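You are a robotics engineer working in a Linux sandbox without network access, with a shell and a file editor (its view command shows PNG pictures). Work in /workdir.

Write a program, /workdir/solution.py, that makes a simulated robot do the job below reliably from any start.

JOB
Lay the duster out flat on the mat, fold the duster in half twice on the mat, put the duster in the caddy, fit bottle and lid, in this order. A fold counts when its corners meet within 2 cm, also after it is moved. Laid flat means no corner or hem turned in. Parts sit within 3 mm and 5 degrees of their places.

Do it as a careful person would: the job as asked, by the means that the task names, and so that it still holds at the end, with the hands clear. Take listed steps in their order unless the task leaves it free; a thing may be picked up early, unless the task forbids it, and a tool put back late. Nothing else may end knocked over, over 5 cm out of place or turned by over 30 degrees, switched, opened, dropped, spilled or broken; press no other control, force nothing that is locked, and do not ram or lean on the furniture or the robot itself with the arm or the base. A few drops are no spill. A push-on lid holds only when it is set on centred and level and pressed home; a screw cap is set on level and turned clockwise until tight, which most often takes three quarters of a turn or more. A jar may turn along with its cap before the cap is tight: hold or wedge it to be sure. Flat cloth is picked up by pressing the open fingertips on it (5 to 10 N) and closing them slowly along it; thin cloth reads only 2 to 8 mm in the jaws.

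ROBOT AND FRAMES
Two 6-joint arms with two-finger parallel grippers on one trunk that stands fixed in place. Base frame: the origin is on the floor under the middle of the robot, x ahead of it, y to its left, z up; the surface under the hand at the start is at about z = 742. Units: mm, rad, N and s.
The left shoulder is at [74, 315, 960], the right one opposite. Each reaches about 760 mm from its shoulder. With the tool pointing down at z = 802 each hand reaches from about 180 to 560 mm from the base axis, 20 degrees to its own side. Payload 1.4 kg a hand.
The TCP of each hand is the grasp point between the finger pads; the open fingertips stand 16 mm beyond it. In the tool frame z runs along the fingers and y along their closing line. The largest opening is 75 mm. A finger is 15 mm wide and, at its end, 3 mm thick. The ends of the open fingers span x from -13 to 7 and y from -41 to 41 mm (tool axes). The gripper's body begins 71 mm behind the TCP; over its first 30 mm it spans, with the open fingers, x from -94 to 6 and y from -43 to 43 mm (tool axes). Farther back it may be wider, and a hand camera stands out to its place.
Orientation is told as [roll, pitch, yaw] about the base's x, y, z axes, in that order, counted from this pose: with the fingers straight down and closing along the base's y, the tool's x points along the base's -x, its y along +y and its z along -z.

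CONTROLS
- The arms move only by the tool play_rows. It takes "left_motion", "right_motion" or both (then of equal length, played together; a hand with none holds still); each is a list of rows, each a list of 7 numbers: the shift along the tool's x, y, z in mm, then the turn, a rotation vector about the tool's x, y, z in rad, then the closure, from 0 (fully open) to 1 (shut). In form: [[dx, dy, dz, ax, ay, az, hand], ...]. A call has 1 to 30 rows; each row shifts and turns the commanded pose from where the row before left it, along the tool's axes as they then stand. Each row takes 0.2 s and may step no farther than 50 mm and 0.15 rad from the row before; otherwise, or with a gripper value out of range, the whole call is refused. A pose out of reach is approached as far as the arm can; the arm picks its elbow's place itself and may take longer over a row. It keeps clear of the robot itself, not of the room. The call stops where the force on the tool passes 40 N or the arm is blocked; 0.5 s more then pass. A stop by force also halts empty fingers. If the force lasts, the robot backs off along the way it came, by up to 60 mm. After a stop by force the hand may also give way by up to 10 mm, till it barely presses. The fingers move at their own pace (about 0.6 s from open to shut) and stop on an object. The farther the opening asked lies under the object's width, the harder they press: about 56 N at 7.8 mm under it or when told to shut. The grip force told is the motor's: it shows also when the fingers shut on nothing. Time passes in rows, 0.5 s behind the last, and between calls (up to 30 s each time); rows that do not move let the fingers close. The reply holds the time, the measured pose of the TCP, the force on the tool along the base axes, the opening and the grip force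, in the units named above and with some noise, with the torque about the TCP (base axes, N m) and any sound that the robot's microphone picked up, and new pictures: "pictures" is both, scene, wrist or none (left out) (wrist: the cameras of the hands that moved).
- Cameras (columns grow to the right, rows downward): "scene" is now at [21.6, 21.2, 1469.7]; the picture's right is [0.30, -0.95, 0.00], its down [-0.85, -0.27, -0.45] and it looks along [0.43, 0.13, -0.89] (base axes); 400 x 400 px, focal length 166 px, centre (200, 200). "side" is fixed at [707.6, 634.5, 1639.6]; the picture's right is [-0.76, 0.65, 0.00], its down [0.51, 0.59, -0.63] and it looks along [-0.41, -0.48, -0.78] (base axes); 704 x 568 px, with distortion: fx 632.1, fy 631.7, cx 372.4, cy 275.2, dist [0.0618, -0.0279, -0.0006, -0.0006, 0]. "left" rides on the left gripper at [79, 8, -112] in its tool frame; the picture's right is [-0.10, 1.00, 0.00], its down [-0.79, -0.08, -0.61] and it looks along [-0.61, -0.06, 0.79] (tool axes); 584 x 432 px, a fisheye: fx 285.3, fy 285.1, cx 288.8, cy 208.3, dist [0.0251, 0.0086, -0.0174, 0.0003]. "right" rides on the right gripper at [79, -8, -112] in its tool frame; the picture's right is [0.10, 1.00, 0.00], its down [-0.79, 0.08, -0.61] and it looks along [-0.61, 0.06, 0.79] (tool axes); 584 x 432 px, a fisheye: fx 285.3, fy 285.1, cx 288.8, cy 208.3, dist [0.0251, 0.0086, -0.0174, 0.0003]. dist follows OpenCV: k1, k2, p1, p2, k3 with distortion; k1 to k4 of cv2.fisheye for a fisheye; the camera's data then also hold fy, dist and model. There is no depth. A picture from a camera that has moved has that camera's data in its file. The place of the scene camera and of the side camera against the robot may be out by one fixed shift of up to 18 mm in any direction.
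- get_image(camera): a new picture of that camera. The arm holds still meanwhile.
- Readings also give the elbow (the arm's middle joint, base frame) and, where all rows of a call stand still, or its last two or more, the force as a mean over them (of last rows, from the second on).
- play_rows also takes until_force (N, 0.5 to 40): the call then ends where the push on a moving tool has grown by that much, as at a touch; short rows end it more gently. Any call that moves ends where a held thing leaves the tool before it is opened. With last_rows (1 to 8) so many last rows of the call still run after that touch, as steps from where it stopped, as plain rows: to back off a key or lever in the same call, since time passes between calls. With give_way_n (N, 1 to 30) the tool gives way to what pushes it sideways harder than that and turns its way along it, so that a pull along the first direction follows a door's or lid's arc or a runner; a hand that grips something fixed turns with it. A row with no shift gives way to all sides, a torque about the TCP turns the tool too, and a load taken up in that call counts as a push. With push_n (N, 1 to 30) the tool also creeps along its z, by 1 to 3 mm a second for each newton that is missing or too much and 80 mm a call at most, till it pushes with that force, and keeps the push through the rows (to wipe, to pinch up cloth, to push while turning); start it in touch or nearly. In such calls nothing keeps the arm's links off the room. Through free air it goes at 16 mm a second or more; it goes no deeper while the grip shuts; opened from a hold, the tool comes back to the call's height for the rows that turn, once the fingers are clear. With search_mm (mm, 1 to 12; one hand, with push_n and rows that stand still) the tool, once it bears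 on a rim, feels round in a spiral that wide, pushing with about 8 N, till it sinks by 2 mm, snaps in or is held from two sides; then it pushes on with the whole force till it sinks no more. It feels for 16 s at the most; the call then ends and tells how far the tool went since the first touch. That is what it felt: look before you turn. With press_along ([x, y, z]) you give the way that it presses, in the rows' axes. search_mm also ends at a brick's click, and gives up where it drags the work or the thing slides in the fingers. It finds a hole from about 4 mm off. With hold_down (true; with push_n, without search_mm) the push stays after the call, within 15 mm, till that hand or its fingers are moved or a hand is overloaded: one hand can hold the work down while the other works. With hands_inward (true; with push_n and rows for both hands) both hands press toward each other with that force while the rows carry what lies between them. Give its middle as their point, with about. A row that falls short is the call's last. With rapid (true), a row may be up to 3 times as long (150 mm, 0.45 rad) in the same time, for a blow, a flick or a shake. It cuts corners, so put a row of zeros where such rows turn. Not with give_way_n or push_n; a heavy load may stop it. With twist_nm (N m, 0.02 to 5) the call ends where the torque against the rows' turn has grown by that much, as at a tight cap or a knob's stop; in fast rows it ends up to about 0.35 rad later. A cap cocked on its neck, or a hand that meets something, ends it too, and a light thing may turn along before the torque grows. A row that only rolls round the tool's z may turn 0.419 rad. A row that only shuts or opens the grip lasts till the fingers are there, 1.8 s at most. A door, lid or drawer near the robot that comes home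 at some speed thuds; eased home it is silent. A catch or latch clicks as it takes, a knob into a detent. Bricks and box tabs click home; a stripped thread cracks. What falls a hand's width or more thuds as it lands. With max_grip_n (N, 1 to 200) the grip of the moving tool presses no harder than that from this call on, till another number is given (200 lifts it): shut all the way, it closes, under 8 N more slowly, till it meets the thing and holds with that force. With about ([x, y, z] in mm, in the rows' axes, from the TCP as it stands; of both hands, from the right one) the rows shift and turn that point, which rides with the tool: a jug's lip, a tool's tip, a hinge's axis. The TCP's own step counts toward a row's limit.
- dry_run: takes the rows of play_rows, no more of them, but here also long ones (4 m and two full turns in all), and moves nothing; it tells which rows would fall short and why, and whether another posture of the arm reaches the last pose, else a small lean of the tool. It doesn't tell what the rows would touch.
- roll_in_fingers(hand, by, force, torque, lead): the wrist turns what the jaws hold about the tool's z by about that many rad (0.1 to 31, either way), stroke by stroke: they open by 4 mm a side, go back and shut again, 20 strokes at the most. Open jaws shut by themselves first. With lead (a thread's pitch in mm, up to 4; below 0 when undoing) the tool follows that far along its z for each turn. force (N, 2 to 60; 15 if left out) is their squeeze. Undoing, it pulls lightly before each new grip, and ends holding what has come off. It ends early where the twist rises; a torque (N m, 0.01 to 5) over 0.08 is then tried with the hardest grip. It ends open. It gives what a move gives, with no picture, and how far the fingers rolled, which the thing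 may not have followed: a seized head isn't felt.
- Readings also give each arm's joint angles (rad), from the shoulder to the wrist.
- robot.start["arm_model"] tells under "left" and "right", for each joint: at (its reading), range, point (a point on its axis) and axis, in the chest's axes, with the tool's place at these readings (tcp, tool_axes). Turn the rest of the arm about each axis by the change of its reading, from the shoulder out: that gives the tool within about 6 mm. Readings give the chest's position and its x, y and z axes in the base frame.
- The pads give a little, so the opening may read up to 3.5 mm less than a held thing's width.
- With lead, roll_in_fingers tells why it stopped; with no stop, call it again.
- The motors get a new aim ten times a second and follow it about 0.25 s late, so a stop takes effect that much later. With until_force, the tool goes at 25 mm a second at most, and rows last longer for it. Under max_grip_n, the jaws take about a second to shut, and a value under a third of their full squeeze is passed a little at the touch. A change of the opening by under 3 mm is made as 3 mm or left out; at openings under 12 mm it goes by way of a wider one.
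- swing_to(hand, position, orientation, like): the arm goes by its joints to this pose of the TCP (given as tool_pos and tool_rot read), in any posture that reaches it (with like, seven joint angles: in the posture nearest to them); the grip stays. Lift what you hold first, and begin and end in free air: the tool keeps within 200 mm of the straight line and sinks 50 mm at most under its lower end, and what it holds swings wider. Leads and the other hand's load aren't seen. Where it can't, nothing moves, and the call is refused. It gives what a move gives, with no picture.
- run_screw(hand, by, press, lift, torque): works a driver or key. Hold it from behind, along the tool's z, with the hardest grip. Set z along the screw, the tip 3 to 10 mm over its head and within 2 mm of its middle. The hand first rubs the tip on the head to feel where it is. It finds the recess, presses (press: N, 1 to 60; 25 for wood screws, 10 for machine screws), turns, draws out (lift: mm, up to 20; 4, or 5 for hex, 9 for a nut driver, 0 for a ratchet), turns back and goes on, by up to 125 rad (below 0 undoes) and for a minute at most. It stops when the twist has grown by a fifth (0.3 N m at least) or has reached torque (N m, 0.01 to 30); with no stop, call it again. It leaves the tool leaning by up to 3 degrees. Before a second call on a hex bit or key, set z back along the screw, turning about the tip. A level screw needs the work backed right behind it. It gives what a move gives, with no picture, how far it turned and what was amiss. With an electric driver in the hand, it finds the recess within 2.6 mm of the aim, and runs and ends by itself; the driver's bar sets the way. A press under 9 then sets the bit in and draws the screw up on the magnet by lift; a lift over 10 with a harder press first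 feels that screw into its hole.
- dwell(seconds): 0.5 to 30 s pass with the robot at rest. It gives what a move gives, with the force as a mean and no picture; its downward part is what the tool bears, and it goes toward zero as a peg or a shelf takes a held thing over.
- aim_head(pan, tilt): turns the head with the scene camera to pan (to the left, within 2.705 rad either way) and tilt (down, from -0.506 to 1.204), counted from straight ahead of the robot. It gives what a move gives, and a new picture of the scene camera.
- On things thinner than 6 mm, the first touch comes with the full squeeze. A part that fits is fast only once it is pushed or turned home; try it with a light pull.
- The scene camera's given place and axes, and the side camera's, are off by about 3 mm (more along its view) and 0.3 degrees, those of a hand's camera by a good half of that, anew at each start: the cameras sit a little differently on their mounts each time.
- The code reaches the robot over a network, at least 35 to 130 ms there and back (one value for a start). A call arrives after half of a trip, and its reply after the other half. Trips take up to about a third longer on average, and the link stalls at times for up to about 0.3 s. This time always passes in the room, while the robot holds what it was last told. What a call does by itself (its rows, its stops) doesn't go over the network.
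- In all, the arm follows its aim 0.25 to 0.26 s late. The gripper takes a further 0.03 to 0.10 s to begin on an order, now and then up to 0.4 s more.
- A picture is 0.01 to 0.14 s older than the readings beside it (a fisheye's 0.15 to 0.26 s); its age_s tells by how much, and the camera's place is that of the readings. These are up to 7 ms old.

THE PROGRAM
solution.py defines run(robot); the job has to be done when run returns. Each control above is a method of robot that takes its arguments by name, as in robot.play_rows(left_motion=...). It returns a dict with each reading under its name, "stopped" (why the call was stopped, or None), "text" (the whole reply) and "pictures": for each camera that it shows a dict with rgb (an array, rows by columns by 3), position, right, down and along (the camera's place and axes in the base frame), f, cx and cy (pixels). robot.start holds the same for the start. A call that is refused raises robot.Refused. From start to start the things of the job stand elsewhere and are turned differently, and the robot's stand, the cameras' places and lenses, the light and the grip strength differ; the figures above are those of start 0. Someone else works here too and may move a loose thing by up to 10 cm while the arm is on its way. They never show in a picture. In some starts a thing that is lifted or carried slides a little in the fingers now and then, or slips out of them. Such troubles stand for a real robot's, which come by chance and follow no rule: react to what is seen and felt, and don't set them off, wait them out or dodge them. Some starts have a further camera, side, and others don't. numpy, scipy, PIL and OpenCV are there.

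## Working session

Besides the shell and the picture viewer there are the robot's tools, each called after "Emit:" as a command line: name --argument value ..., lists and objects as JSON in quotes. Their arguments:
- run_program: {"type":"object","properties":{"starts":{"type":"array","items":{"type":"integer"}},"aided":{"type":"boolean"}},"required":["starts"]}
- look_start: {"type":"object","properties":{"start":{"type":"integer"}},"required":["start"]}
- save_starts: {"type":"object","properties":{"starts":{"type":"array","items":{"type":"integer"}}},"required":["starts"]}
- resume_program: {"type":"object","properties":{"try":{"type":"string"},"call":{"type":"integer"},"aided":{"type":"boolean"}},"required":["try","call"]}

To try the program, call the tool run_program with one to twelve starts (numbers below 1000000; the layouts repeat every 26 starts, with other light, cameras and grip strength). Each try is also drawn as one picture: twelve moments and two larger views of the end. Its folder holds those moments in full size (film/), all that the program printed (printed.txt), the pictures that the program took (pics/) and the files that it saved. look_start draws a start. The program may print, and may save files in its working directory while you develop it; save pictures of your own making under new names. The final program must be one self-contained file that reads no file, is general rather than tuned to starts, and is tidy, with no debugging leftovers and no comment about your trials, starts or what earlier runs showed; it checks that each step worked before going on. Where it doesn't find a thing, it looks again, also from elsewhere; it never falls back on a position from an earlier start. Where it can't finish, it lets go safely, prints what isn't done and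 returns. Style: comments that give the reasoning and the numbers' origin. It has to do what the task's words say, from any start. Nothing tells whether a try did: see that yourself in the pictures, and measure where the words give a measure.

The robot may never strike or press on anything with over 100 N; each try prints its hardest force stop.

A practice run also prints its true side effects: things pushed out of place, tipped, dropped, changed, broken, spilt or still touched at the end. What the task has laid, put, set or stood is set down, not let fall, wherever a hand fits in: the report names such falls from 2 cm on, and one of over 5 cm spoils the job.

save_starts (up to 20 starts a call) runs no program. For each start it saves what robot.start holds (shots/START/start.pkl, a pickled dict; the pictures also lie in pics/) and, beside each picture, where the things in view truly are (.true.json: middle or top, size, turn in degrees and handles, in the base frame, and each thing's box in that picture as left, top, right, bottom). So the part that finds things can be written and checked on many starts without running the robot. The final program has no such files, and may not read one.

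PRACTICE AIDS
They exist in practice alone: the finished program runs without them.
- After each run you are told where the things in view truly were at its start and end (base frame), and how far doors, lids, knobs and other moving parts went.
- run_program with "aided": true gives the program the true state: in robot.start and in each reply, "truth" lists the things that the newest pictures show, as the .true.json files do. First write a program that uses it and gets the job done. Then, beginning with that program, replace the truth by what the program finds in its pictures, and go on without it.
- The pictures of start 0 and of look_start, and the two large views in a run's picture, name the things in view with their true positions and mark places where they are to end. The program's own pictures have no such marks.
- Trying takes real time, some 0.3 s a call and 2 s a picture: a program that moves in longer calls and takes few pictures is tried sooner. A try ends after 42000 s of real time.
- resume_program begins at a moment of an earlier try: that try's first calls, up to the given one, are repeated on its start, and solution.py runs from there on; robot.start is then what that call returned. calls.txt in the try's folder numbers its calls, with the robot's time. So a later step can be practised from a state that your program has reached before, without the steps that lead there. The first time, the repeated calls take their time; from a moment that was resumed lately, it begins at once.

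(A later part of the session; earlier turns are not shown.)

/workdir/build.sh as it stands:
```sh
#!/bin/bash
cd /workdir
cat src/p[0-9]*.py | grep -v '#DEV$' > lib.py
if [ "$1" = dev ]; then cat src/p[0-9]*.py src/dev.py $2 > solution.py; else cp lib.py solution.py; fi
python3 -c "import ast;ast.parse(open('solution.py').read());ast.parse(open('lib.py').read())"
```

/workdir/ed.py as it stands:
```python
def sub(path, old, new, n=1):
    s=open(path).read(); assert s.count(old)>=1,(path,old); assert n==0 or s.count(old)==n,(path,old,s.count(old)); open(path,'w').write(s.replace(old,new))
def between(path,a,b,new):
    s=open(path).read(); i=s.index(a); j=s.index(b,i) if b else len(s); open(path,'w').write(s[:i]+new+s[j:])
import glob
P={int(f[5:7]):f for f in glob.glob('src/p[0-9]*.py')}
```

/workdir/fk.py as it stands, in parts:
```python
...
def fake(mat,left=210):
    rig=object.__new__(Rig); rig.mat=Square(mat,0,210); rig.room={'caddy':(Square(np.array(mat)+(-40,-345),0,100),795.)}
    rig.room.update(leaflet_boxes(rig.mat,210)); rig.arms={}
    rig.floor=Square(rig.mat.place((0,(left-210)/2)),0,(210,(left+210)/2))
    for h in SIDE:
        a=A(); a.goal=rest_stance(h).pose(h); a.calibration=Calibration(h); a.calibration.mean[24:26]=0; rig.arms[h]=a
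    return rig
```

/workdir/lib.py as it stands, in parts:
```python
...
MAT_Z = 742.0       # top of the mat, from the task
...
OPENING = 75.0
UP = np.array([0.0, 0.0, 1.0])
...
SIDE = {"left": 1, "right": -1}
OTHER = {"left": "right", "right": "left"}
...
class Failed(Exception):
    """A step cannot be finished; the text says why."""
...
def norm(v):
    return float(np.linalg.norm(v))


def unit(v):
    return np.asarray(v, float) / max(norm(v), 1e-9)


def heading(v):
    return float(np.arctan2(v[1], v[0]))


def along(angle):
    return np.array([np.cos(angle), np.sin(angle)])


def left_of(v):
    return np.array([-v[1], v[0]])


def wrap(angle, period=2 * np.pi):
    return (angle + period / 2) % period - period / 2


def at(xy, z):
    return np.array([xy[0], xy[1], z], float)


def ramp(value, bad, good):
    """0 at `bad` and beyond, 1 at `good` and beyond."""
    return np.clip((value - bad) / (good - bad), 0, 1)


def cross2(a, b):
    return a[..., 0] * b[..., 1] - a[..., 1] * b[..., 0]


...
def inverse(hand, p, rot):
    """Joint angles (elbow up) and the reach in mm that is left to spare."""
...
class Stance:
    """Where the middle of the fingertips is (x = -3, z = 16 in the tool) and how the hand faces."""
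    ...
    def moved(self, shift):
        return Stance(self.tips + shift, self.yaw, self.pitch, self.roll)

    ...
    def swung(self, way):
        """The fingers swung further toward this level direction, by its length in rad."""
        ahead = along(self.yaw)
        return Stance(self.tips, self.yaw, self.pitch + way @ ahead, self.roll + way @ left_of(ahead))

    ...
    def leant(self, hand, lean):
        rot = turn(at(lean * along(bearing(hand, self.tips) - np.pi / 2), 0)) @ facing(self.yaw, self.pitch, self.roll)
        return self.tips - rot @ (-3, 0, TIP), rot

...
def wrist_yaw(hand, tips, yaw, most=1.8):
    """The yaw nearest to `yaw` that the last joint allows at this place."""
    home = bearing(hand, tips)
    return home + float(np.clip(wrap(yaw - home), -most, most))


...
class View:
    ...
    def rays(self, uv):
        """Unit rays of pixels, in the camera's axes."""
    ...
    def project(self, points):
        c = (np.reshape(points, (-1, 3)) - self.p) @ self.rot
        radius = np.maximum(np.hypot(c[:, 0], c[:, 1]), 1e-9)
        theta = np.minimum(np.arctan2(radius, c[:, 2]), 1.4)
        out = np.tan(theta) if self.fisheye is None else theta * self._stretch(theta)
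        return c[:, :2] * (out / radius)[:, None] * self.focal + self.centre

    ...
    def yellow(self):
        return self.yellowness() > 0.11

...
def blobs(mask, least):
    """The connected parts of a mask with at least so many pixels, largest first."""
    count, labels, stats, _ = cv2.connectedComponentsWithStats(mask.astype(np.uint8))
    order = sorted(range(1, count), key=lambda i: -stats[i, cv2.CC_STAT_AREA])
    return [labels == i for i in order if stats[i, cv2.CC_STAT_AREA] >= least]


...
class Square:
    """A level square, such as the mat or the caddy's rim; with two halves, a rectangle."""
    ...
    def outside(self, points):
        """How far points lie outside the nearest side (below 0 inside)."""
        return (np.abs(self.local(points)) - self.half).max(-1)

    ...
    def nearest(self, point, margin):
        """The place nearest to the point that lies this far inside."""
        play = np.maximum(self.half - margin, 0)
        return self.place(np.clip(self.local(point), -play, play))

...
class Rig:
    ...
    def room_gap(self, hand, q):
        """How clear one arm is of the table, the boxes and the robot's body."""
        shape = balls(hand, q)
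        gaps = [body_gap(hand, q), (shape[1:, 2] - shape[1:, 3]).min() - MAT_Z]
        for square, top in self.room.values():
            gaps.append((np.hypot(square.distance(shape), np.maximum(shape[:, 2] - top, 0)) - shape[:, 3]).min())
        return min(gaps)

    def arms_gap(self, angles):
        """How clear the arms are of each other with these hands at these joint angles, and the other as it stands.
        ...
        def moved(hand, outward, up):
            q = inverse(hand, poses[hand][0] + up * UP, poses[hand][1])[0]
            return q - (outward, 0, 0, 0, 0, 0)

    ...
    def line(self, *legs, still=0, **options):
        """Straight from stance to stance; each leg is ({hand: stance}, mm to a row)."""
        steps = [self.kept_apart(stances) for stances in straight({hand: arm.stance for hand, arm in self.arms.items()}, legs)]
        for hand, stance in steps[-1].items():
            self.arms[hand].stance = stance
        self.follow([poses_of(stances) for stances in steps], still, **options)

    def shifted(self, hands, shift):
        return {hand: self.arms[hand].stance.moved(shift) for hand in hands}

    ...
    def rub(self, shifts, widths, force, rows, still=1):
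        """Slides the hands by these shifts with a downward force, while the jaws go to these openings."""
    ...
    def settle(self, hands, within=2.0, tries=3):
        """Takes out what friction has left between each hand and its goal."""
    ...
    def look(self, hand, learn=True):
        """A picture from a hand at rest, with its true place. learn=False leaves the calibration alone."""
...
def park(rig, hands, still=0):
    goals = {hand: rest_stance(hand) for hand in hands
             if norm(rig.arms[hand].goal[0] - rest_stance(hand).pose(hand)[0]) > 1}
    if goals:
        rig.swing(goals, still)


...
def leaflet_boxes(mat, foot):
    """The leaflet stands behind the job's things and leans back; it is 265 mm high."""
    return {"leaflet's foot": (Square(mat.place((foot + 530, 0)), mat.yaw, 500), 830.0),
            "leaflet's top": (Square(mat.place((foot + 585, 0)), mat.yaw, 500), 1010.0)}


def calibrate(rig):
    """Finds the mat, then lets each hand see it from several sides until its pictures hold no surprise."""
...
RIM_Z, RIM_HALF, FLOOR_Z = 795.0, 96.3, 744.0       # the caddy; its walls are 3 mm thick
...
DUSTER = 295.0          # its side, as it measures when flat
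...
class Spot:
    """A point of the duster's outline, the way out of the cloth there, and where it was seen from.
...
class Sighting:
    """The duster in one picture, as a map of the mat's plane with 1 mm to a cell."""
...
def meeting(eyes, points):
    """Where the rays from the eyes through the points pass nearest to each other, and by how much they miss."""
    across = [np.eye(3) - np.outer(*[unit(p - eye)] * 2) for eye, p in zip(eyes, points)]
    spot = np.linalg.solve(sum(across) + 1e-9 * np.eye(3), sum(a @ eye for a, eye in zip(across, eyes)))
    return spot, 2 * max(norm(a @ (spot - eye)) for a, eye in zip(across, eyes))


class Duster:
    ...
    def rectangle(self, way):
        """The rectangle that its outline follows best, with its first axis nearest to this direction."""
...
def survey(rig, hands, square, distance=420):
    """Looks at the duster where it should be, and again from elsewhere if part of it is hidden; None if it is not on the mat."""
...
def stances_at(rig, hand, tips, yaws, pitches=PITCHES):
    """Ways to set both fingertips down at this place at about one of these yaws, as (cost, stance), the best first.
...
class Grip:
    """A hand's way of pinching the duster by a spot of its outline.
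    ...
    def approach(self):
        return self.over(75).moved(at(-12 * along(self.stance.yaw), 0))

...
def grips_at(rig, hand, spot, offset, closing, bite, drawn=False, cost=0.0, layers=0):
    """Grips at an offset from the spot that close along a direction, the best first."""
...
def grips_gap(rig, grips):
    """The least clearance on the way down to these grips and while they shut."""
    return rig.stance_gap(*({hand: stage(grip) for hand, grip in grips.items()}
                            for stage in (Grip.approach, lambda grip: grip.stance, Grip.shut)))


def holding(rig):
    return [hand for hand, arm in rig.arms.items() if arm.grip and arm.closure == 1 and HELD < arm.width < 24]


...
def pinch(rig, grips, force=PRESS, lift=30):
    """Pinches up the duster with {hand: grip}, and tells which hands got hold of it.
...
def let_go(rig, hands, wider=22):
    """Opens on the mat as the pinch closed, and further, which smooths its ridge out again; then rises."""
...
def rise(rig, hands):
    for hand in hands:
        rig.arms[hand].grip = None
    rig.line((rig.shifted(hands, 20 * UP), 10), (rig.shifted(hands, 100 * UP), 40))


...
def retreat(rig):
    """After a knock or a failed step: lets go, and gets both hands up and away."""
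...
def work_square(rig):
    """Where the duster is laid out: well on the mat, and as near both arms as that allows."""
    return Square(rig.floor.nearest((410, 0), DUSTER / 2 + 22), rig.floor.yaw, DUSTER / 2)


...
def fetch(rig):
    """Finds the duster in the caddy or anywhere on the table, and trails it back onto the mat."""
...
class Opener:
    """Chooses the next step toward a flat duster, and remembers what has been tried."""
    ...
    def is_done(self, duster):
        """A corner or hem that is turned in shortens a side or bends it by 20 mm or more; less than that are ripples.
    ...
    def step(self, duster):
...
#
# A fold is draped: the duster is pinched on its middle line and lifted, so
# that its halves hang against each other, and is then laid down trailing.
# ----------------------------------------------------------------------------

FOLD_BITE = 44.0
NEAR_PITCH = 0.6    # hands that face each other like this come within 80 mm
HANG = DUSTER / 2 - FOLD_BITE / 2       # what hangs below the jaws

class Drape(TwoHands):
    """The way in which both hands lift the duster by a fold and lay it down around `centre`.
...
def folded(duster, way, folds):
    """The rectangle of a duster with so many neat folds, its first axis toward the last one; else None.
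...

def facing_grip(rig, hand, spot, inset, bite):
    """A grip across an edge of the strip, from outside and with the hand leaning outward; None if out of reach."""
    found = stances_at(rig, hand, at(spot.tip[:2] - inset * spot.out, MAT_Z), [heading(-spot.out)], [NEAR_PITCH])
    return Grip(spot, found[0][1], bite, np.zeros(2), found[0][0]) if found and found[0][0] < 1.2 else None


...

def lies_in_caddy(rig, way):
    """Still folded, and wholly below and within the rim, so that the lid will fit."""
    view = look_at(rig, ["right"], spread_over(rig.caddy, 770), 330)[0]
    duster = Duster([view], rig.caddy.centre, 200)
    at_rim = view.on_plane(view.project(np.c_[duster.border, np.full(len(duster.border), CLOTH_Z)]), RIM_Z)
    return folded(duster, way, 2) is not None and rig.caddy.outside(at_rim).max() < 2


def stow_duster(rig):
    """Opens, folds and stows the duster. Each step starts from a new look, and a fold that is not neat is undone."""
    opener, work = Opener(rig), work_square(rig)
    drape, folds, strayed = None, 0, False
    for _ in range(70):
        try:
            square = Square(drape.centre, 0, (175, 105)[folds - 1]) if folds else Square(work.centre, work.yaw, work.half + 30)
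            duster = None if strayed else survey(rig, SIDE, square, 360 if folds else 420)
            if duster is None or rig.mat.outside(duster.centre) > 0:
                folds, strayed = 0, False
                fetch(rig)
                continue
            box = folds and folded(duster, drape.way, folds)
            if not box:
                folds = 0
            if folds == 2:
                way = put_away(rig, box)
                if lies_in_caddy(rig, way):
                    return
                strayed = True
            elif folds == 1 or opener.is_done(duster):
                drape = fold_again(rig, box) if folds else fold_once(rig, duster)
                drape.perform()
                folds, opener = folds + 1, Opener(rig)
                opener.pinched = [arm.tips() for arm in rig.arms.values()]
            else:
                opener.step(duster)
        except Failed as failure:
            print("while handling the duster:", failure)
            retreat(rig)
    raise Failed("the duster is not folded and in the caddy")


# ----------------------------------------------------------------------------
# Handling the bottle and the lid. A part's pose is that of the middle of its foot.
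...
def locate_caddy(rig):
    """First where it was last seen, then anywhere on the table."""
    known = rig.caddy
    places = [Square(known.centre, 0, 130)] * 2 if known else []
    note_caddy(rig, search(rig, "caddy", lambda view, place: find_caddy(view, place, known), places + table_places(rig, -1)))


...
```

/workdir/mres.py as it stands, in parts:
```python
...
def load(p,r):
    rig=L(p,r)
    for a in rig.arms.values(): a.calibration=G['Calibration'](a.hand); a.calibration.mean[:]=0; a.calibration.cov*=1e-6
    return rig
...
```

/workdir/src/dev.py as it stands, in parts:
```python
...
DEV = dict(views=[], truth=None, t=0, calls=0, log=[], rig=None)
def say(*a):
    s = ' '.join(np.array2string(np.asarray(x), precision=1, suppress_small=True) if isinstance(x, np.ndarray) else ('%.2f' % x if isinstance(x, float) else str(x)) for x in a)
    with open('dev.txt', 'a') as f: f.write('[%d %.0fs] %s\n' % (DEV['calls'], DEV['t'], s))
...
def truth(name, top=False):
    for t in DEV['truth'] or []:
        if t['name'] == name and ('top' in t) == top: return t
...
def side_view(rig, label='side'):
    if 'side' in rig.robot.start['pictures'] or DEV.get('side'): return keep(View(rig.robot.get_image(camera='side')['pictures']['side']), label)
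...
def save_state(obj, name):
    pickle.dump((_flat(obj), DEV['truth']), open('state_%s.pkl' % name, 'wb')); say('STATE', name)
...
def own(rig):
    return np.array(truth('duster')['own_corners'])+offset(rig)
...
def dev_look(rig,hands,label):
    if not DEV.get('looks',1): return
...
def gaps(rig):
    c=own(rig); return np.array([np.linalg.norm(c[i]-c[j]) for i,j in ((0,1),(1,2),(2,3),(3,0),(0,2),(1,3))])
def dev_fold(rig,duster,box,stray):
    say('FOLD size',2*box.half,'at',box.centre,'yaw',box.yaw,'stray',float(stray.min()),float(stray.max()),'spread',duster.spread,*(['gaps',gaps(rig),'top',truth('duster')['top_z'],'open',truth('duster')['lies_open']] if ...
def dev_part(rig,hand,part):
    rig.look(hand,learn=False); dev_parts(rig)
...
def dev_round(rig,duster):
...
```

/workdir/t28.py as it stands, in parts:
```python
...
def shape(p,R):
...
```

```bash
cd /workdir; cp -r src old/src_025; python3 - <<'E'
from ed import *
f=P[9]
sub(f,'''# A fold is draped: the duster is pinched on its middle line and lifted, so
# that its halves hang against each other, and is then laid down trailing.
''','''# The first fold is draped: the duster is pinched on its middle line and lifted,
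# so that its halves hang against each other, and is then laid down trailing.
# The strip that this gives would hang in flutes, so its end is laid over instead.
''')
sub(f,'''NEAR_PITCH = 0.6    # hands that face each other like this come within 80 mm
''','')
between(f,'def facing_grip(','def lies_in_caddy(','''def strain(rig, stances):
    """How awkward {hand: stance} is: leans and turned-back yaws in rad, and more where room is short."""
    cost, angles = 0.0, {}
    for hand, stance in stances.items():
        eased = stance.eased(hand)
        lean = eased.lean(hand)
        if lean is None:
            return np.inf
        angles[hand] = inverse(hand, *eased.leant(hand, lean))[0]
        room = rig.room_gap(hand, angles[hand])
        cost += lean + abs(eased.yaw - stance.yaw) + max(14 - room, 0) / 25 + max(-room, 0) / 3
    return cost + max(-rig.arms_gap(angles), 0) / 4


def easiest(rig, options):
    """Of options (cost, {hand: stance}), the one of least cost and strain, as (both together, its index)."""
    best = np.inf, 0
    for index in np.argsort([cost for cost, _ in options]):
        cost, stances = options[index]
        if cost >= best[0]:
            break
        best = min(best, (cost + strain(rig, stances), index))
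    return best


def standing_corner(views, guess, edges):
    """Where two pictures show a corner of the duster that stands off the mat near this guess; None if they don't.

    Its two edges run about these ways from it."""
    points = []
    for view in views:
        uv = view.project(np.vstack([guess, guess + 10 * np.array(edges)]))
        out, radius = -unit(unit(uv[1] - uv[0]) + unit(uv[2] - uv[0])), view.focal[0] * 42 / norm(guess - view.p)
        pixels = np.vstack([np.argwhere(part)[:, ::-1] for part in blobs(view.yellow(), 300)] + [uv[:1] - radius * out])
        pixels = pixels[np.linalg.norm(pixels - uv[0], axis=1) < radius + 1]
        tip = pixels[np.argmax(pixels @ out)] + out
        if norm(tip - uv[0]) > radius - 3:
            return None
        points.append(view.p + view.rays(tip)[0])
    corner, miss = meeting([view.p for view in views], points)
    say('standing', corner - guess, 'miss', miss) #DEV
    return corner if miss < 9 and norm(corner - guess) < 36 else None


class Doubling:
    """The way in which the strip's far end is laid over onto its near end.

    A pinch takes only the top layer, except at the closed edge. So the `first` hand pinches the
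    closed corner and lifts it over the diagonal, which stands both hems on edge. The `second`
    takes them by their faces beside the open corner, and so gathers neither against the other."""

    BITE, ASTRIDE = 40.0, 56.0      # the openings of the first and the second hand
    ASIDE, DEEP = 26.0, 21.0        # the second hand's hold: from the corner, and over the hems
    ARC = [(-0.35, 0.68), (0.05, 0.85), (0.45, 0.68), (0.78, 0.36), (1, 0)]     # a little inside the taut circle

    def __init__(self, rig, strip):
        self.rig, self.first = rig, "left" if strip.axes[0][1] > 0 else "right"
        self.second, (self.width, self.length) = OTHER[self.first], 2 * strip.half
        self.across, self.way = strip.axes[0], -np.sign(strip.axes[1][0]) * strip.axes[1]
        self.origin = strip.centre - (self.length * self.way + self.width * self.across) / 2
        self.corner, self.end, self.hold = self.place(3, -3, 27), self.place(self.length, 0, 0), (self.ASIDE, self.DEEP)
        found = stances_at(rig, self.first, self.place(16, self.width - 13, 0), [heading(-self.across)], (0.6, 0.7, 0.45, 0.3))
        self.cost = np.inf
        if found:
            spot = Spot(self.place(0, self.width - 45, 0), -self.way)
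            self.grip = Grip(spot, found[0][1], self.BITE, np.zeros(2), found[0][0])
            self.lifted = Stance(self.place(76, self.width - 72, 90), heading(-self.across), 0.6)
            leans = [(first, second, swing) for first, second in product((0.15, 0.3, 0.45, 0.6, 0.75), repeat=2)
                     for swing in (0.4, 0.25, 0.1) if first + second > 0.85]
            cost, index = easiest(rig, [(norm(np.subtract(lean, (0.45, 0.45, 0.4))), self.carried(lean, 1, 0)) for lean in leans])
            self.lean = leans[index]
            self.cost = self.grip.cost + cost + self.astride(self.corner)[0]

    def place(self, onward, across, height):
        """Counted from the far end's open corner."""
        return at(self.origin + onward * self.way + across * self.across, MAT_Z + height)

    def for_second(self, options):
        cost, index = easiest(self.rig, [(cost, {self.first: self.lifted, self.second: stance}) for cost, stance in options])
        return cost, options[index][1]

    def watching(self):
        """The second hand looks at the face of the lifted end."""
        return self.for_second([(back / 200 + height / 100 - pitch, Stance(self.place(back, -back, height), heading(self.across - self.way), pitch))
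                                for back, height, pitch in product((35, 55, 75), (62, 90), (0.55, 0.4, 0.25))])[1]

    def hem_from(self, corner):
        """The ways along the standing hems, and from them down into the cloth."""
        hem = unit(self.lifted.tips + 6 * UP - corner)
        return hem, unit(hem[2] * hem - UP)

    def astride(self, corner):
        hem, down = self.hem_from(corner)
        tips, back = corner + self.ASIDE * hem + self.DEEP * down, np.sign(cross2(self.way, self.across))
        return self.for_second([(0.6 * off + 0.7 - pitch, Stance(at(tips, max(tips[2], MAT_Z + 10)), heading(hem) + back * off, pitch))
                                for off, pitch in product((0, 0.15, 0.3, 0.45), (0.7, 0.55, 0.4))])

    def carried(self, lean, onward, up):
        """Both hands at a point of the arc, which is told in radii from the new fold.

        The cloth takes 6 mm to bend from the jaws down to the strip."""
        stances = {}
        for hand, (across, held), facing_way, pitch in zip(
                (self.first, self.second), ((self.width - 15, self.BITE - 2), self.hold), (-self.across, self.across), lean):
            radius = self.length / 2 - held - 6
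            tips = self.end[:2] + (onward * radius - self.length / 2) * self.way + across * self.across
            stances[hand] = Stance(at(tips, MAT_Z + 18 + up * (radius - 12)), heading(facing_way), pitch).swung(-lean[2] * max(onward, 0) * self.way)
        return stances

    def take_hems(self):
        """The second hand finds the standing corner, and shuts on the hems beside it."""
        rig, arm = self.rig, self.rig.arms[self.second]
        rig.line(({self.second: self.watching()}, 25), still=3)
        corner = standing_corner([rig.look(hand) for hand in SIDE], self.corner, self.hem_from(self.corner))
        dev_at(self, 'lifted', [], corner) #DEV
        if corner is None:
            return False
        (hem, down), (cost, stance) = self.hem_from(corner), self.astride(corner)
        if cost > 3:
            return False
        arm.grip, above = Grip(None, stance, self.ASTRIDE, np.zeros(2), cost), {self.second: stance.moved(-50 * down)}
        rig.line((above, 22), ({self.second: stance.moved(-24 * down)}, 14), ({self.second: stance}, 10), still=1)
        rig.settle([self.second], tries=2)
        self.hold = (arm.tips() - corner) @ hem, (arm.tips() - corner) @ down
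        dev_at(self, 'astride', [self.second], np.array(self.hold)) #DEV
        rig.rub({self.second: np.zeros(3)}, {self.second: 0.0}, 0, 5, still=2)
        if arm.width > 1.8:     # two hems read 2.5 mm
            return True
        rig.grip({self.second: self.ASTRIDE})
        rig.line((above, 14))
        arm.grip = None
        return False

    def perform(self):
        rig = self.rig
        say('doubling', self.first, 'cost', float(self.cost), 'lean', self.lean, 'pitch', self.grip.stance.pitch, 'origin', self.origin, 'way', self.way * 100) #DEV
        if self.cost > 6:
            raise Failed("the folded duster is out of reach")
        rig.arms[self.second].closure = 1 - self.ASTRIDE / OPENING
        rig.swing({self.first: self.grip.approach(), self.second: self.watching()})
        dev_at(self, 'before', []) #DEV
        if not pinch(rig, {self.first: self.grip}, lift=12):
            raise Failed("the hand got no hold on the folded duster")
        low = rig.arms[self.first].stance
        half_way = {self.first: Stance(self.place(48, self.width - 45, 60), low.yaw, low.pitch)}
        rig.line((half_way, 14), ({self.first: self.lifted}, 14))
        if not any(self.first in holding(rig) and self.take_hems() for _ in range(2)):
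            rig.line(({self.second: self.watching()}, 25))
            rig.line((half_way, 14), ({self.first: low.moved(-8 * UP)}, 12))
            let_go(rig, [self.first], 10)
            raise Failed("the hand got no hold on both hems")
        legs = [(self.carried(self.lean, *point), 15) for point in self.ARC]
        rig.line(*legs[:2], still=3)
        if len(holding(rig)) < 2:
            raise Failed("the duster slipped out of the jaws")
        # The pinch has shifted the strip a little, so its near corner is looked for anew.
        corners = [c.tip for c in Sighting(rig.look(self.second), self.end, 80).corners
                   if c.out @ unit(self.way - self.across) > 0.75 and norm(c.tip - self.end) < 45]
        self.end = min(corners, key=lambda tip: norm(tip - self.end), default=self.end)
        dev_at(self, 'top', [], len(corners), self.end) #DEV
        rig.line(*[(self.carried(self.lean, *point), step) for point, step in zip(self.ARC[2:], (15, 12, 8))], still=1)
        rig.settle(SIDE, tries=2)
        dev_at(self, 'laid', [self.second]) #DEV
        # What stood in the jaws springs forward and flat as they make way.
        rig.grip(dict.fromkeys(SIDE, 26), still=1)
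        rig.line((rig.shifted(SIDE, at(DEV['rake'][0] * self.way, DEV['rake'][1])), 8), (rig.shifted(SIDE, at(24 * self.way, 90)), 25))
        for arm in rig.arms.values():
            arm.grip = None


def hem_pairs(rig, box):
    """The pairs of grips on the middles of two opposite hems."""
    for left in np.array([(0, 1), (1, 0), (-1, 0)]):
        choices = []
        for hand, side in SIDE.items():
            spot = Spot(box.place(side * left * box.half), side * left @ box.axes)
            grips = grips_at(rig, hand, spot, -15 * spot.out, left_of(spot.out), FOLD_BITE)
            choices.append({along(grip.stance.yaw) @ spot.out > 0: grip for grip in grips[::-1]}.values())
        yield from (dict(zip(SIDE, pair)) for pair in product(*choices))


def plan_first_fold(rig, box):
    """Grips on the flat duster, and the drape from there.

    The strip is laid down pointing away from the robot: only so can both hands get at its far end."""
    strips, best = [], (np.inf, None, None)
    for yaw in rig.floor.yaw + np.add.outer((-np.pi / 2, np.pi / 2), (0, 0.3, -0.3)).ravel():
        extent = DUSTER / 2 * np.abs(left_of(along(yaw))) + DUSTER / 4 * np.abs(along(yaw))
        for centre in {tuple(rig.floor.nearest(wish, extent + 10).round()) for wish in product((430, 455), (-60, 0, 60, 120))}:
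            strip = Square(centre, yaw, (DUSTER / 4 - 2, DUSTER / 2))
            strips.append((1.5 * Doubling(rig, strip).cost, strip))
    strips.sort(key=lambda s: s[0])
    for (later, strip), grips in product(strips[:16], list(hem_pairs(rig, box))):
        cost = later + sum(grip.cost for grip in grips.values())
        for side in (1, -1):
            drape = Drape(rig, {hand: grip.stance for hand, grip in grips.items()}, strip.centre, strip.yaw + np.pi * (side < 0), side)
            if cost < best[0] and abs(drape.twist) < 2 and grips_gap(rig, grips) > 0:
                best = min(best, (cost + drape.cost(), grips, drape), key=lambda b: b[0])
    if best[1] is None:
        raise Failed("the duster's hems are out of reach")
    say('plan', float(best[0]), [(h, g.stance.tips, round(g.stance.yaw, 2), round(g.stance.pitch, 1)) for h, g in best[1].items()]) #DEV
    return best[1:]


def fold_once(rig, duster):
    """Both hands fold the flat duster; gives the strip as it should now lie."""
    grips, plan = plan_first_fold(rig, duster.rectangle(rig.floor.axes[0]))
    if len(pinch(rig, grips)) < 2:
        raise Failed("the hands got no hold on the duster's hems")
    Drape(rig, {hand: arm.stance for hand, arm in rig.arms.items()}, plan.centre, plan.slant, plan.side).perform()
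    return Square(plan.centre, heading(plan.way), (DUSTER / 4, DUSTER / 2))


def fold_again(rig, strip):
    """Both hands fold the strip; gives the packet as it should now lie."""
    plan = Doubling(rig, strip)
    plan.perform()
    return Square(plan.place(0.75 * plan.length, plan.width / 2, 0), heading(-plan.way), (DUSTER / 4, DUSTER / 4))


def put_away(rig, packet):
    """Takes the folded duster by the roll of its last fold, and trails it round and over the caddy's rim.

    Hanging free it would droop and lose its shape, so its tail stays down all the way."""
    park(rig, ["left"])
    locate_caddy(rig)
    hand, caddy, out = "right", rig.caddy, packet.axes[0]
    way = min([*caddy.axes, *-caddy.axes], key=lambda axis: axis[1])
    twist = wrap(heading(way) - heading(out))
    V = DEV['lip']
    spot = Spot(packet.place((packet.half[0], 0)), out, raised=True)
    grips = grips_at(rig, hand, spot, (V['bite'] / 2 - V['inner']) * out, -out, V['bite'], drawn=V['drawn'], layers=V['layers'])
    grip = min(grips, key=lambda g: g.cost + 2 * max(abs(wrap(g.stance.yaw + twist)) - 1.6, 0), default=None)
    if grip: grip.stance = grip.stance.moved(V['hover'] * UP); grip.step *= V['keep'] #DEV
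    if grip is None or not pinch(rig, {hand: grip}, V['force'], lift=16):
        raise Failed("the hand got no hold on the folded duster")
    dev_packet(rig, packet, 'held', [hand]) #DEV
    # Pulled sideways by its edge, a square turns about a point 120 mm behind that.
    stance = rig.arms[hand].stance
    pivot = stance.tips[:2] - 120 * out
    ahead = np.clip(cross2(caddy.centre - pivot, way) / cross2(out, way), 0, 140) if abs(twist) > 0.3 else 0
    path = [(pivot + min(1.5 * share, 1) * ahead * out + 120 * along(heading(out) + share**1.5 * twist), share**1.5 * twist)
            for share in np.linspace(0.1, 1, 10)]
    turned = (path[-1][0] - caddy.centre) @ way + RIM_HALF
    aside = path[-1][0] - caddy.centre - (turned - RIM_HALF) * way
    path += [(caddy.centre + (past - RIM_HALF) * way + aside * ramp(past, 40, min(turned, 0)), twist)
             for past in np.linspace(turned, 164, 14)[1:]]
    legs = []
    for place, turn_so_far in path:
        past = (place - caddy.centre) @ way + RIM_HALF
        foremost = past + DUSTER / 4 * abs(np.sin(twist - turn_so_far))
        z = min(np.interp(foremost, (-130, -40), (772, DEV['high'])), np.interp(past, (45, 100, 130, 164), (DEV['high'], 782, 764, 758)))
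        legs.append(({hand: Stance(at(place, z), wrist_yaw(hand, place, stance.yaw + turn_so_far))}, 14))
    for part, label in ((legs[:10], 'turned'), (legs[10:15], 'carried'), (legs[15:19], 'carried'), (legs[19:], 'inside')): #DEV
        rig.line(*part, still=1); dev_packet(rig, packet, label, [hand] * (label == 'inside')) #DEV
    if hand not in holding(rig):
        raise Failed("the duster slipped out of the jaws")
    rig.rub({hand: at(-10 * way, 3)}, {hand: 26}, 0, 3)
    rise(rig, [hand])
    return way


''')
between(f,'def stow_duster(',None,'''def stow_duster(rig):
    """Opens, folds and stows the duster. Each step starts from a new look, and a fold that is not neat is undone."""
    opener, work = Opener(rig), work_square(rig)
    expected, folds, strayed = None, 0, False
    for _ in range(70):
        try:
            square = Square(expected.centre, expected.yaw, expected.half + 25) if folds else Square(work.centre, work.yaw, work.half + 30)
            duster = None if strayed else survey(rig, SIDE, square, 360 if folds else 420)
            if duster is None or rig.mat.outside(duster.centre) > 0:
                folds, strayed = 0, False
                fetch(rig)
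                continue
            box = folds and folded(duster, expected.axes[0], folds)
            if not folds: dev_round(rig, duster) #DEV
            if not box:
                folds = 0
            if folds or opener.is_done(duster): save_state(rig, '%d_%d' % (folds, DEV['calls'])) #DEV
            if folds == 2:
                way = put_away(rig, box)
                if lies_in_caddy(rig, way):
                    return
                strayed = True
            elif folds == 1 or opener.is_done(duster):
                expected = fold_again(rig, box) if folds else fold_once(rig, duster)
                folds, opener = folds + 1, Opener(rig)
                opener.pinched = [arm.tips() for arm in rig.arms.values()]
            else:
                opener.step(duster)
        except Failed as failure:
            print("while handling the duster:", failure)
            say('FAILED', failure) #DEV
            retreat(rig)
    raise Failed("the duster is not folded and in the caddy")
''')
open('src/dev.py','a').write('''
def dev_at(p,label,hands,*more):
    rig=p.rig; dev_look(rig,hands,'near')
    if label in ('lifted','top','laid') and DEV.get('looks',1): side_view(rig,label+'_side')
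    if not truth('duster'): return
    loc=lambda c: np.c_[(c[...,:2]-p.origin)@p.way,(c[...,:2]-p.origin)@p.across,c[...,2]-MAT_Z].round().astype(int).tolist()
    if label=='before': DEV['ids']=np.argsort(own(rig)[:,:2]@p.way); DEV['plan']=p
    ids=DEV['ids']; a,b=rig.arms[p.first],rig.arms[p.second]
    say('AT',label,'moving',ids[:2].tolist(),loc(own(rig)[ids[:2]]),'static',loc(own(rig)[ids[2:]]),'A',loc(a.tips()[None]),'B',loc(b.tips()[None]),'w',a.width,b.width,*[loc(m[None]) if np.shape(m)==(3,) else m for m in more])
def dev_packet(rig,box,label,hands):
    dev_look(rig,hands,'near')
    if DEV.get('looks',1): side_view(rig,label+'_side') or hands or dev_look(rig,['right'],'near')
    if truth('duster'): c=own(rig); say('PK',label,(c-at(c.mean(0),MAT_Z)).round().astype(int).tolist(),'at',c.mean(0)[:2],'max',gaps(rig).max(),'tips',rig.arms['right'].tips(),'w',rig.arms['right'].width)
LIPS=[dict(bite=44,inner=30,drawn=0,layers=0,hover=8,keep=0,force=0),dict(bite=40,inner=28,drawn=1,layers=4,hover=0,keep=0,force=3),dict(bite=52,inner=40,drawn=1,layers=4,hover=0,keep=0,force=3),dict(bite=54,inner=40,drawn=0,layers=3,hover=2,keep=0,force=0)]
DEV.update(excess=20,stray=20,rake=(28,8),lip=LIPS[0],high=832)
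''')
sub('src/dev.py',"def dev_fold(rig,duster,box,stray):\n","def dev_fold(rig,duster,box,stray):\n    if 'plan' in DEV and box.half.max()<110 and rig.mat.outside(box.centre)<0: dev_at(DEV['plan'],'after',[])\n")
E
cat > t44.py <<'E'
from fk import *
import time
for mat in [(380,-50),(380,150),(450,50),(530,-50),(530,150),(480,100),(420,0)]:
    rig=fake(mat); t=time.time()
    g,d=plan_first_fold(rig,Square(work_square(rig).centre,0,(147.,147.)))
    p=Doubling(rig,Square(d.centre,heading(d.way),(72,147.5)))
    print(mat,'%.1fs'%(time.time()-t),[(h,x.stance.tips[:2].round(),round(x.stance.yaw,1),round(x.stance.pitch,1)) for h,x in g.items()],'c',d.centre,'way',d.way.round(1),'twist %.2f run %d cost %.2f'%(d.twist,d.run,d.cost()),'| dbl %.2f'%p.cost,p.lean,'grip %.2f'%p.grip.cost,'astride %.2f'%p.astride(p.corner)[0],'watch %.2f'%strain(rig,{p.first:p.lifted,p.second:p.watching()}))
E
cat fk.py; ./build.sh; python3 t44.py | sed 's/np.float64//g;s/array//g'
```

```text
import numpy as np
G={'__name__':'sol'}; exec(compile(open('/workdir/solution.py').read(),'solution.py','exec'),G); globals().update({k:v for k,v in G.items() if k!='__name__'})
G['say']=lambda *a:None
class A: pass
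def fake(mat,left=210):
    rig=object.__new__(Rig); rig.mat=Square(mat,0,210); rig.room={'caddy':(Square(np.array(mat)+(-40,-345),0,100),795.)}
    rig.room.update(leaflet_boxes(rig.mat,210)); rig.arms={}
    rig.floor=Square(rig.mat.place((0,(left-210)/2)),0,(210,(left+210)/2))
    for h in SIDE:
        a=A(); a.goal=rest_stance(h).pose(h); a.calibration=Calibration(h); a.calibration.mean[24:26]=0; rig.arms[h]=a
    return rig
(380, -50) 7.0s [('left', ([410., 122.]), 1.3, -0.0), ('right', ([ 410., -142.]), 1.6, -0.0)] c [417. -60.] way [ 0.3 -1. ] twist -1.27 run 170 cost 1.59 | dbl 2.72 (0.45, 0.45, 0.25) grip 2.48 astride 0.09 watch 0.00
(380, 150) 4.3s [('left', ([410., 242.]), -1.6, -0.0), ('right', ([410., -22.]), -1.1, -0.0)] c [417. 120.] way [0.3 1. ] twist 1.27 run 170 cost 1.82 | dbl 2.79 (0.45, 0.45, 0.25) grip 2.48 astride 0.16 watch 0.00
(450, 50) 5.7s [('left', ([410., 142.]), -1.6, -0.0), ('right', ([ 410., -122.]), -1.3, -0.0)] c [430. -36.] way [-0.3 -1. ] twist 1.27 run 240 cost 0.94 | dbl 1.20 (0.45, 0.6, 0.4) grip 0.36 astride 0.69 watch 0.00
(530, -50) 3.7s [('left', ([490., 122.]), 1.4, -0.0), ('right', ([ 490., -142.]), 1.6, -0.0)] c [493.  36.] way [-0.3  1. ] twist -1.27 run 240 cost 1.52 | dbl 1.60 (0.45, 0.6, 0.4) grip 0.48 astride 0.97 watch 0.16
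(530, 150) 1.7s [('left', ([490., 242.]), 1.6, -0.0), ('right', ([490., -18.]), 1.6, 0.2)] c [493.  64.] way [-0.3  1. ] twist -1.27 run 160 cost 1.83 | dbl 1.65 (0.45, 0.45, 0.25) grip 0.48 astride 1.02 watch 0.20
(480, 100) 6.0s [('left', ([440., 192.]), 1.5, -0.0), ('right', ([440., -72.]), 1.6, -0.0)] c [443.  60.] way [-0.3  1. ] twist -1.27 run 200 cost 1.21 | dbl 1.41 (0.45, 0.45, 0.25) grip 0.48 astride 0.78 watch 0.01
(420, 0) 6.9s [('left', ([410., 132.]), -1.6, -0.0), ('right', ([ 410., -132.]), -1.4, -0.0)] c [430. -60.] way [-0.3 -1. ] twist 1.27 run 240 cost 0.86 | dbl 1.36 (0.45, 0.6, 0.4) grip 0.36 astride 0.85 watch 0.00
```

```bash
cd /workdir; python3 - <<'E'
import json,glob,numpy as np
for s in range(26):
    T={}
    for f in glob.glob(f'shots/{s}/pics/*.true.json'):
        d=json.load(open(f)); d=d if isinstance(d,list) else d.get('things',d)
        for t in d: T[t['name']+('T' if 'top' in t else '')]=t
    m=np.array(T['matT']['top']); l=T.get('leaflet'); b=np.array(T['polish bottle']['centre'])-m
    if s==0: print(l)
    print(s,m[:2],'bottle',b[:2].round(),'leaflet',l and ((np.array(l['centre'])-m).round(),l['size'],l['yaw'],l.get('tilt')))
E
```

```text
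None
0 [380. 100.] bottle [154. 266.] leaflet None
1 [480. 100.] bottle [ 74. 247.] leaflet None
2 [480. 100.] bottle [ 73. 357.] leaflet None
3 [380. -50.] bottle [180. 293.] leaflet None
4 [430.   0.] bottle [116. 307.] leaflet None
5 [380. 150.] bottle [-90. 452.] leaflet None
6 [480.  50.] bottle [ 27. 271.] leaflet None
7 [380. 100.] bottle [203. 299.] leaflet None
8 [430.  50.] bottle [276. 252.] leaflet None
9 [530. 150.] bottle [178. 273.] leaflet None
10 [480. 100.] bottle [ 84. 394.] leaflet None
11 [530. 100.] bottle [224. 293.] leaflet None
12 [480. 150.] bottle [256. 267.] leaflet None
13 [480.   0.] bottle [132. 278.] leaflet None
14 [430.   0.] bottle [116. 336.] leaflet None
15 [480. 100.] bottle [ -8. 234.] leaflet None
16 [480.   0.] bottle [155. 290.] leaflet None
17 [480. 100.] bottle [144. 283.] leaflet None
18 [480.   0.] bottle [ 56. 274.] leaflet None
19 [380. -50.] bottle [  5. 241.] leaflet (array([ 371., -107.,  131.]), [420.0, 193.0, 265.0], -94.0, 0)
20 [430. 100.] bottle [ 75. 357.] leaflet None
21 [430. 150.] bottle [181. 412.] leaflet None
22 [430. -50.] bottle [275. 291.] leaflet None
23 [480.  50.] bottle [110. 320.] leaflet None
24 [480.  50.] bottle [ 13. 259.] leaflet None
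25 [380.   0.] bottle [183. 372.] leaflet None
```

View /workdir/start0/pics/000_side.png

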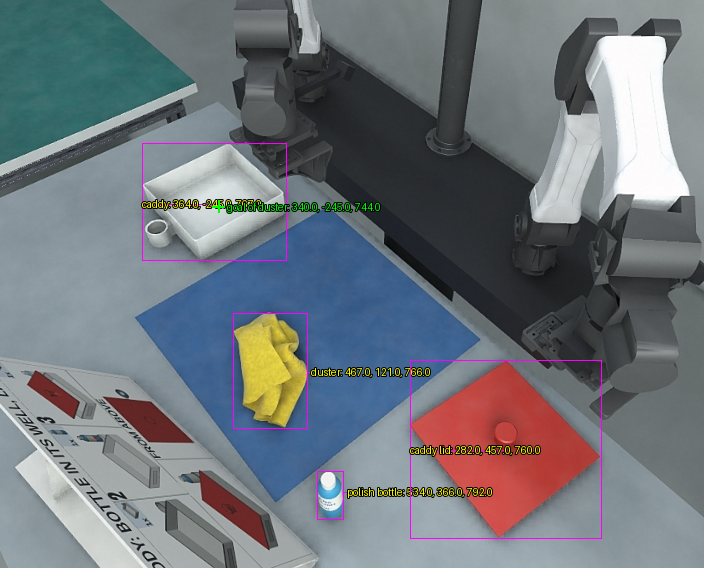

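```bash
cd /workdir; python3 - <<'E'
from ed import *
between(P[4],'def leaflet_boxes(','def calibrate(','''def leaflet_boxes(mat, foot):
    """The leaflet stands 50 mm or more behind the job's things; it is 265 mm high and leans back by 30 degrees."""
    return {"leaflet up to %d" % top: (Square(mat.place((foot + behind + 500, 0)), mat.yaw, 500), top)
            for behind, top in ((40, 780.0), (64, 830.0), (92, 1010.0))}


''')
E
./build.sh; python3 t44.py | sed 's/np.float64//g;s/array//g'
```

```text
(380, -50) 4.5s [('left', ([410., 122.]), -1.6, -0.0), ('right', ([ 410., -142.]), -1.4, -0.0)] c [430.   0.] way [-0. -1.] twist 1.57 run 230 cost 4.18 | dbl 1.09 (0.45, 0.6, 0.4) grip 0.56 astride 0.38 watch 0.00
(380, 150) 4.2s [('left', ([410., 242.]), -1.6, -0.0), ('right', ([410., -22.]), -1.1, -0.0)] c [417. 120.] way [0.3 1. ] twist 1.27 run 170 cost 1.82 | dbl 1.29 (0.45, 0.45, 0.25) grip 0.98 astride 0.16 watch 0.00
(450, 50) 4.9s [('left', ([410., 142.]), -1.6, -0.0), ('right', ([ 410., -122.]), -1.3, -0.0)] c [430. -36.] way [-0.3 -1. ] twist 1.27 run 240 cost 0.94 | dbl 1.20 (0.45, 0.6, 0.4) grip 0.36 astride 0.69 watch 0.00
(530, -50) 2.5s [('left', ([490., 122.]), 1.4, -0.0), ('right', ([ 490., -142.]), 1.6, -0.0)] c [493.  36.] way [-0.3  1. ] twist -1.27 run 240 cost 1.52 | dbl 1.60 (0.45, 0.6, 0.4) grip 0.48 astride 0.97 watch 0.16
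(530, 150) 1.1s [('left', ([490., 242.]), 1.6, -0.0), ('right', ([490., -18.]), 1.6, 0.2)] c [493.  64.] way [-0.3  1. ] twist -1.27 run 160 cost 1.83 | dbl 1.65 (0.45, 0.45, 0.25) grip 0.48 astride 1.02 watch 0.20
(480, 100) 4.5s [('left', ([440., 192.]), 1.5, -0.0), ('right', ([440., -72.]), 1.6, -0.0)] c [443.  60.] way [-0.3  1. ] twist -1.27 run 200 cost 1.21 | dbl 1.41 (0.45, 0.45, 0.25) grip 0.48 astride 0.78 watch 0.01
(420, 0) 4.6s [('left', ([410., 132.]), -1.6, -0.0), ('right', ([ 410., -132.]), -1.4, -0.0)] c [430. -60.] way [-0.3 -1. ] twist 1.27 run 240 cost 0.86 | dbl 1.24 (0.45, 0.6, 0.4) grip 0.36 astride 0.73 watch 0.00
```

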